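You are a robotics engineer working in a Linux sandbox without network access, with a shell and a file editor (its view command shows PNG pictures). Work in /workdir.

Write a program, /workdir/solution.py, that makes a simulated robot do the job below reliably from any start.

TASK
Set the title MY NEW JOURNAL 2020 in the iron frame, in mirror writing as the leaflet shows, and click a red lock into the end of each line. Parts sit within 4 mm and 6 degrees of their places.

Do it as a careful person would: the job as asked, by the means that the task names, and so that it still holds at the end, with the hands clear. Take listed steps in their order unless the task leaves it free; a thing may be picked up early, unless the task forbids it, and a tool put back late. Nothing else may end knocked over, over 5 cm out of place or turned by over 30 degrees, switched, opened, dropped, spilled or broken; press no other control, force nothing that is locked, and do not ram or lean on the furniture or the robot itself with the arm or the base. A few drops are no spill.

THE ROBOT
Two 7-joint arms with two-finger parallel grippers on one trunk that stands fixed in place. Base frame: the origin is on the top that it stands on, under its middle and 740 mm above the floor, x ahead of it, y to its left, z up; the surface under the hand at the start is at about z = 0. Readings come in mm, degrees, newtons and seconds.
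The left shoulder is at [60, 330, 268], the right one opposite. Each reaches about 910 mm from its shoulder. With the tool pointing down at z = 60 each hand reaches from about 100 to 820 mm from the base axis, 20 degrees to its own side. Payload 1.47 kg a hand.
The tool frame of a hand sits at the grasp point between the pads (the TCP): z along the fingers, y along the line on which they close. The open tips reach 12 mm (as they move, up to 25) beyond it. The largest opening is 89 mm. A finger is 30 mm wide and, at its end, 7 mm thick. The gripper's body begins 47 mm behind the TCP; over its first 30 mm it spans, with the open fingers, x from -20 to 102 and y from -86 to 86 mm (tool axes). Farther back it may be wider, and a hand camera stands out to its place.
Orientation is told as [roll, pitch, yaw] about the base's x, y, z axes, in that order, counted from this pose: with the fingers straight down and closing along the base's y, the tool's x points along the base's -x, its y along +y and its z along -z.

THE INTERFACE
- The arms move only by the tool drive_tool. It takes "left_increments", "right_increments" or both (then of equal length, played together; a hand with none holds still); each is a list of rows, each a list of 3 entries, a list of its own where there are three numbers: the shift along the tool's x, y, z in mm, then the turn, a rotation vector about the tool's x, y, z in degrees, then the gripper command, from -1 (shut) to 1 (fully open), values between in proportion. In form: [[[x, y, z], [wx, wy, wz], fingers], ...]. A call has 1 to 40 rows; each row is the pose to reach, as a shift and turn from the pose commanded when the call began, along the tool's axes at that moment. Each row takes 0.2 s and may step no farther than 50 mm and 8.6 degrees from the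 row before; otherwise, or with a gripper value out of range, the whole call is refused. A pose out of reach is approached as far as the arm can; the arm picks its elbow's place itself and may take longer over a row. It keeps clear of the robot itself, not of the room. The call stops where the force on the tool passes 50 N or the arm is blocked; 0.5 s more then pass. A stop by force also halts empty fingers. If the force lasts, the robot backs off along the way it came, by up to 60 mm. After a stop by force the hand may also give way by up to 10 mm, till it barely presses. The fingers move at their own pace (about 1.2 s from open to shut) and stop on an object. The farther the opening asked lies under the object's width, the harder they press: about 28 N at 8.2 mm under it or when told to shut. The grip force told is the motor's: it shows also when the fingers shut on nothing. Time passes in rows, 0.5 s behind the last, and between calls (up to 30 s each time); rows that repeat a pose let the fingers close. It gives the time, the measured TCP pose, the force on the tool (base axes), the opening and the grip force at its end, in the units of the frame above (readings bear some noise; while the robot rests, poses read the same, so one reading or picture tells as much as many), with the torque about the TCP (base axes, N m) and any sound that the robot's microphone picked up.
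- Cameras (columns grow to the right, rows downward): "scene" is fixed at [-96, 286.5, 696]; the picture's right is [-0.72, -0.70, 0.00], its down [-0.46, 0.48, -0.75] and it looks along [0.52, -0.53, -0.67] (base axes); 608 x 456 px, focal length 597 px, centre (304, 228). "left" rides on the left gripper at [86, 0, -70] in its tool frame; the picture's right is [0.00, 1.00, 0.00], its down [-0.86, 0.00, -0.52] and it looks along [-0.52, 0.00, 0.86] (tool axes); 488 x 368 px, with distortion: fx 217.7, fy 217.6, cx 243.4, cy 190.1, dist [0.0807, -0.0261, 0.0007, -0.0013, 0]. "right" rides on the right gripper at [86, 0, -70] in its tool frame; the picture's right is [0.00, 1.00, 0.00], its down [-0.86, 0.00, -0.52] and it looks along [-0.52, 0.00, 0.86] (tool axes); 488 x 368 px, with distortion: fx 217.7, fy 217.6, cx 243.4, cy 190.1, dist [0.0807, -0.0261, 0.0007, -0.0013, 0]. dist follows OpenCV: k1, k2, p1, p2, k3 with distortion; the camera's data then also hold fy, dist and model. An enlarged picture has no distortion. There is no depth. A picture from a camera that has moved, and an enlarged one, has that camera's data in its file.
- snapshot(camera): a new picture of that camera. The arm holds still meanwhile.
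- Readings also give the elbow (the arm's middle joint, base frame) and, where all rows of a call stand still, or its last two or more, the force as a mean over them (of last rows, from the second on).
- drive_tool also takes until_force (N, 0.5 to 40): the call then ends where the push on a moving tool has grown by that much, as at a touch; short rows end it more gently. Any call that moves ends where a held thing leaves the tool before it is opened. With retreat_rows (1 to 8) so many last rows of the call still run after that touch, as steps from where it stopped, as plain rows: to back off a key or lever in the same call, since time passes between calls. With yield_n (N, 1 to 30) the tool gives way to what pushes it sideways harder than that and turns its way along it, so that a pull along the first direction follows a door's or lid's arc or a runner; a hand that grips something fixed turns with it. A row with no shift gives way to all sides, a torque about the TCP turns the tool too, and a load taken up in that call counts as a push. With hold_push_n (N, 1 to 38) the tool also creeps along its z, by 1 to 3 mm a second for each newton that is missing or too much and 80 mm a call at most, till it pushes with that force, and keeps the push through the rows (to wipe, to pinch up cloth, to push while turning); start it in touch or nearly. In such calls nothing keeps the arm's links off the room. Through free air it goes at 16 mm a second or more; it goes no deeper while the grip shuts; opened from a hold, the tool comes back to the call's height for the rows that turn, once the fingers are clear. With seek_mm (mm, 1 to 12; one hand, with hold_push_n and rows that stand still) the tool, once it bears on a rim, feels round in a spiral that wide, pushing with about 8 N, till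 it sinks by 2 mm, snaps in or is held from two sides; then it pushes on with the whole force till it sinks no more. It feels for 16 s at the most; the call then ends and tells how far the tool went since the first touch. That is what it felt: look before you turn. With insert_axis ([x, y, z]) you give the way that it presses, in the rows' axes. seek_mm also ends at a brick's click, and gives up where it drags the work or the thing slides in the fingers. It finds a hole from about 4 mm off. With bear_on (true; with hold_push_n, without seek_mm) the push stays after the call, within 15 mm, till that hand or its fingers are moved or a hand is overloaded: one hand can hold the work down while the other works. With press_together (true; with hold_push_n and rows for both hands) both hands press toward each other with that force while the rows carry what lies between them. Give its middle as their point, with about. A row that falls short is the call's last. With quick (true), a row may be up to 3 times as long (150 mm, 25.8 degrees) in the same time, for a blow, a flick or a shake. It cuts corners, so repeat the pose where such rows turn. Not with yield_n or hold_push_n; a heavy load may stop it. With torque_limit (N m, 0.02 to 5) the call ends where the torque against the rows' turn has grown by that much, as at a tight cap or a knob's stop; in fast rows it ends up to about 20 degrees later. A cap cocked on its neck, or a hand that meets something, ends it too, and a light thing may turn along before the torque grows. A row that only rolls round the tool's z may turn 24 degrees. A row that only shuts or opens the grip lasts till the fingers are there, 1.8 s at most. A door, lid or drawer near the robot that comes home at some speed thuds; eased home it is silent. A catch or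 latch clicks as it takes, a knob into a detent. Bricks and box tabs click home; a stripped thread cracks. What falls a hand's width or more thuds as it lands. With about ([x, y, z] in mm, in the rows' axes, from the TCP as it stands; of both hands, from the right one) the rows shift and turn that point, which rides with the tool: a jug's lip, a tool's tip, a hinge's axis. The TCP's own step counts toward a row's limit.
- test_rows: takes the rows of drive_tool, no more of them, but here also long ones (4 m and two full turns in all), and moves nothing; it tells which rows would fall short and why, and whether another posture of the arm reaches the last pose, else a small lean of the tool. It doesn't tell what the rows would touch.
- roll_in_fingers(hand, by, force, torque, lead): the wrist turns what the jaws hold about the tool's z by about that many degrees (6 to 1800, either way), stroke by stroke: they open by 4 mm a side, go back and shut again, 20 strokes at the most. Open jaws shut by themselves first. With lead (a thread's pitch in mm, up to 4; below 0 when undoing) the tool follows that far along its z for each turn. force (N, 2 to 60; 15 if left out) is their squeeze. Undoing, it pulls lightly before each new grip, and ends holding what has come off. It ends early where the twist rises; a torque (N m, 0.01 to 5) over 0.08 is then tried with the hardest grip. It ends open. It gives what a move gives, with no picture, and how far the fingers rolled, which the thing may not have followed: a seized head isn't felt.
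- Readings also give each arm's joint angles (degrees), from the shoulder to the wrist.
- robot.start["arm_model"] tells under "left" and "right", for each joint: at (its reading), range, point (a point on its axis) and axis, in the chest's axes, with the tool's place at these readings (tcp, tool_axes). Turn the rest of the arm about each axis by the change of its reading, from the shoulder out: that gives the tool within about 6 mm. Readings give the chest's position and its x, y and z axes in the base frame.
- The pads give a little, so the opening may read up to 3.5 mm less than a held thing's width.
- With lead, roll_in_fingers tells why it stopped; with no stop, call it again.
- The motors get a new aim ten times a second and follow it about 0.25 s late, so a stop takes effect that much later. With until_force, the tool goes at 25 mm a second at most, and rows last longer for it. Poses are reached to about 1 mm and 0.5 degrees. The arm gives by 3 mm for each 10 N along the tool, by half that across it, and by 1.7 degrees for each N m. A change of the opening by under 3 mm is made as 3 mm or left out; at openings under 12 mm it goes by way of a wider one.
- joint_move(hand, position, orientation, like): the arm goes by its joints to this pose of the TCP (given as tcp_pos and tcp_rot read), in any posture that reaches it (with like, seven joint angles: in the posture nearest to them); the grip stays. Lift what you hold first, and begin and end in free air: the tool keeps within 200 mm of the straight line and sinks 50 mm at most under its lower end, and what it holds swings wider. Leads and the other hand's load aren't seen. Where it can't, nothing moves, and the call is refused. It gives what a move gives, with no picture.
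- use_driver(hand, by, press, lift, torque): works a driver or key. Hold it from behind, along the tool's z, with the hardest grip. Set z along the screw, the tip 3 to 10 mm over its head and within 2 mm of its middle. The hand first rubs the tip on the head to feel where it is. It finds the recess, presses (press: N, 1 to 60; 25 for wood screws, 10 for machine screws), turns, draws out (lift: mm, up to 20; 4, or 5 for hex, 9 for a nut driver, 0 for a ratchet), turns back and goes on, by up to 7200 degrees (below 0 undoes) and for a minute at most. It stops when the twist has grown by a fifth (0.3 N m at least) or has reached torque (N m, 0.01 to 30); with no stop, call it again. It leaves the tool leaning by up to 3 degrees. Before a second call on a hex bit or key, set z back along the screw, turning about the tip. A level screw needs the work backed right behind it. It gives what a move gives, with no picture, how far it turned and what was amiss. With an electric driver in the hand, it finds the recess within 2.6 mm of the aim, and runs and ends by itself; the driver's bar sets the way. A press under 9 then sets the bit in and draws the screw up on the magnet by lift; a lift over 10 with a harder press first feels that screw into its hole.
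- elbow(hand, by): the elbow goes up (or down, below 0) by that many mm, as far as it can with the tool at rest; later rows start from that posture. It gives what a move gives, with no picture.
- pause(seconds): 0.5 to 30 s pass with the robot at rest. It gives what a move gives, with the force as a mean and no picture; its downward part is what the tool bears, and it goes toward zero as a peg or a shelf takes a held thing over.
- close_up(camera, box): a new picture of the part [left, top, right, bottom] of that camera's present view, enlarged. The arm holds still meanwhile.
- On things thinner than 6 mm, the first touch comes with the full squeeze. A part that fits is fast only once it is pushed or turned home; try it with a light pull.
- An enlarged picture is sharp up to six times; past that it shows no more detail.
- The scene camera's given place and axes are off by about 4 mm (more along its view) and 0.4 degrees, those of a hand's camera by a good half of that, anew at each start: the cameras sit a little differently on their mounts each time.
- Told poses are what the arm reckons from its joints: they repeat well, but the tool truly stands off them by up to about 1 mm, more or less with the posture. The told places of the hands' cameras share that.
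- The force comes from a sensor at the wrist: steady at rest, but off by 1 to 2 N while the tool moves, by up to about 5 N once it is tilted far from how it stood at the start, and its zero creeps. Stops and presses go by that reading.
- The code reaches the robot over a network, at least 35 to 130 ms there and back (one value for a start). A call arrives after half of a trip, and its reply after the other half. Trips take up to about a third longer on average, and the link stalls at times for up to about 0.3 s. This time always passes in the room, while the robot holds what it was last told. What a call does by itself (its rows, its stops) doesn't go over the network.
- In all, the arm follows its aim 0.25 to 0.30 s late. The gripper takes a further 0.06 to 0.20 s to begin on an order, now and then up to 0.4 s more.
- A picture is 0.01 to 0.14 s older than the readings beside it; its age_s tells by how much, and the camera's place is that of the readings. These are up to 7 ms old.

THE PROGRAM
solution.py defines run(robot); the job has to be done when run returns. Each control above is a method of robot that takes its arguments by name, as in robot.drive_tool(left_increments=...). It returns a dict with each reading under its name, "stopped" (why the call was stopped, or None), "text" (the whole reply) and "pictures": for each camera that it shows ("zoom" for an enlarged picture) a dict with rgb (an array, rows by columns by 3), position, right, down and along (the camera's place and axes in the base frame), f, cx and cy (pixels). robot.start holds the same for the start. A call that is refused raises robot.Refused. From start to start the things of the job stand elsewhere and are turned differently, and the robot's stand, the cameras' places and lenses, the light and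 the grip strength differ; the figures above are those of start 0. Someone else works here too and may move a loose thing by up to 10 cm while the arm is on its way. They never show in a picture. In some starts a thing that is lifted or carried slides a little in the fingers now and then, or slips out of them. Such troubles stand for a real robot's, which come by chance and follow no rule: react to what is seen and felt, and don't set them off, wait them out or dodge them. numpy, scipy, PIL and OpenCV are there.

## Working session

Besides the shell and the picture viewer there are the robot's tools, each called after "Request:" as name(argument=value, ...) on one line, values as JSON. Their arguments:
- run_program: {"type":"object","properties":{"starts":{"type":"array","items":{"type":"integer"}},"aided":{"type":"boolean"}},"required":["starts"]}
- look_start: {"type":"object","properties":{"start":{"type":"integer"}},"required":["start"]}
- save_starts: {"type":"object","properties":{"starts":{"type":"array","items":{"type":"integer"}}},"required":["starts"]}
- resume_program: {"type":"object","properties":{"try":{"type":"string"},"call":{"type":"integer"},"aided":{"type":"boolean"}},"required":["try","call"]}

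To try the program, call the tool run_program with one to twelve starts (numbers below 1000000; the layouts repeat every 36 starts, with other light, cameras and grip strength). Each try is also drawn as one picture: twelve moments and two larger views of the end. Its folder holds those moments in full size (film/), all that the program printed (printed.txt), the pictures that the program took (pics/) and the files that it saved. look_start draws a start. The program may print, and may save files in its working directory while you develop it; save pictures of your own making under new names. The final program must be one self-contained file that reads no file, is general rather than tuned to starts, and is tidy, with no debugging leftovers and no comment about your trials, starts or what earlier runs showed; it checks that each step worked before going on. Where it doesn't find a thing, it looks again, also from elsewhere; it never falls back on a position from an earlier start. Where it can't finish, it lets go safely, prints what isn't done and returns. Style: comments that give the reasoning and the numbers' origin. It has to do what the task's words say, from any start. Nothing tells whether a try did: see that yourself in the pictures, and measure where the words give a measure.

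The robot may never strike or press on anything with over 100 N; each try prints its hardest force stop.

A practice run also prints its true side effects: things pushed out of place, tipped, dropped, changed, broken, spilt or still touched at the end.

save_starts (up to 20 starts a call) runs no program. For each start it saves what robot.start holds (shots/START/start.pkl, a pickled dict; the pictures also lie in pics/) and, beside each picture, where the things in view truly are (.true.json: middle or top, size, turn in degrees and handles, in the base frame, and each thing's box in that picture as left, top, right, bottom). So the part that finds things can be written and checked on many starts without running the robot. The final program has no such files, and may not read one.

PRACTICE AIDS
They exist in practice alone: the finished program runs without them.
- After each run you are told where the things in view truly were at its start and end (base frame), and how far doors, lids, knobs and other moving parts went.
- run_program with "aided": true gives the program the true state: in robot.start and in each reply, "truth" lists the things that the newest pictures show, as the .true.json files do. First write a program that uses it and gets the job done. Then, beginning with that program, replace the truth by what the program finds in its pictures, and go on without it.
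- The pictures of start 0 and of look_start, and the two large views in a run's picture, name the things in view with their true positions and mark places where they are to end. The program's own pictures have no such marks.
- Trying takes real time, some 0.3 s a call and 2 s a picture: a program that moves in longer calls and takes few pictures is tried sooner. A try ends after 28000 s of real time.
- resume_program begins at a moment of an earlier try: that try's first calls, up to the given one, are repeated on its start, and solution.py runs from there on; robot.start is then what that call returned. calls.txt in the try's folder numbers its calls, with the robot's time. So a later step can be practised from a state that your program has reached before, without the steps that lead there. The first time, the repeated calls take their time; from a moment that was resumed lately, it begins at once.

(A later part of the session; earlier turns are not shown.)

View /workdir/v/b.png

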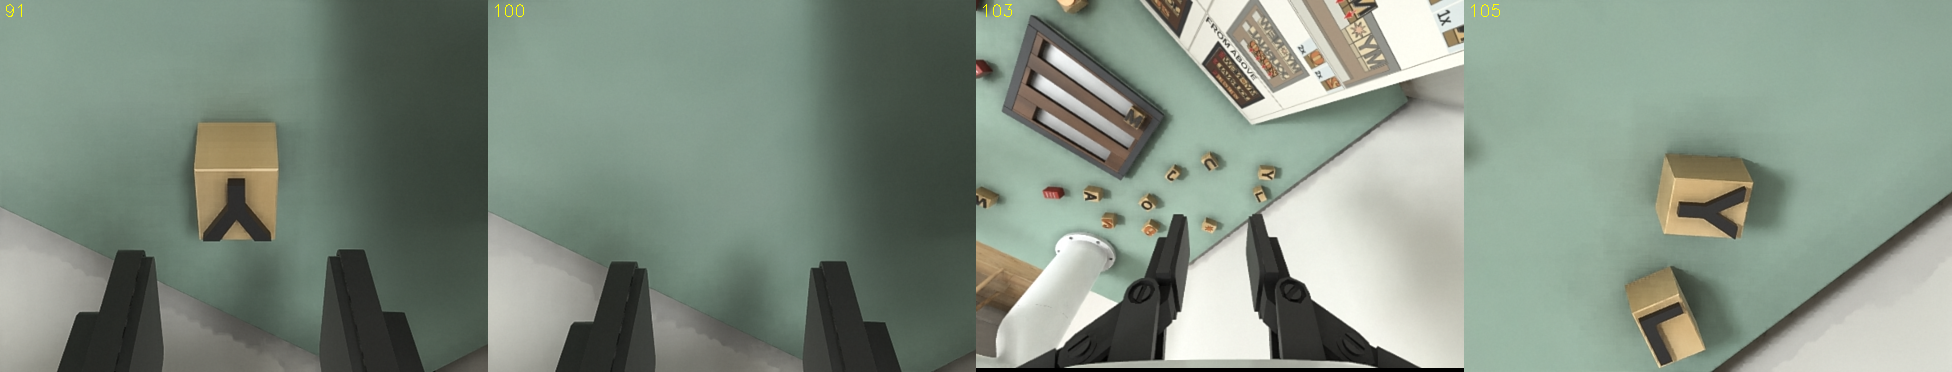

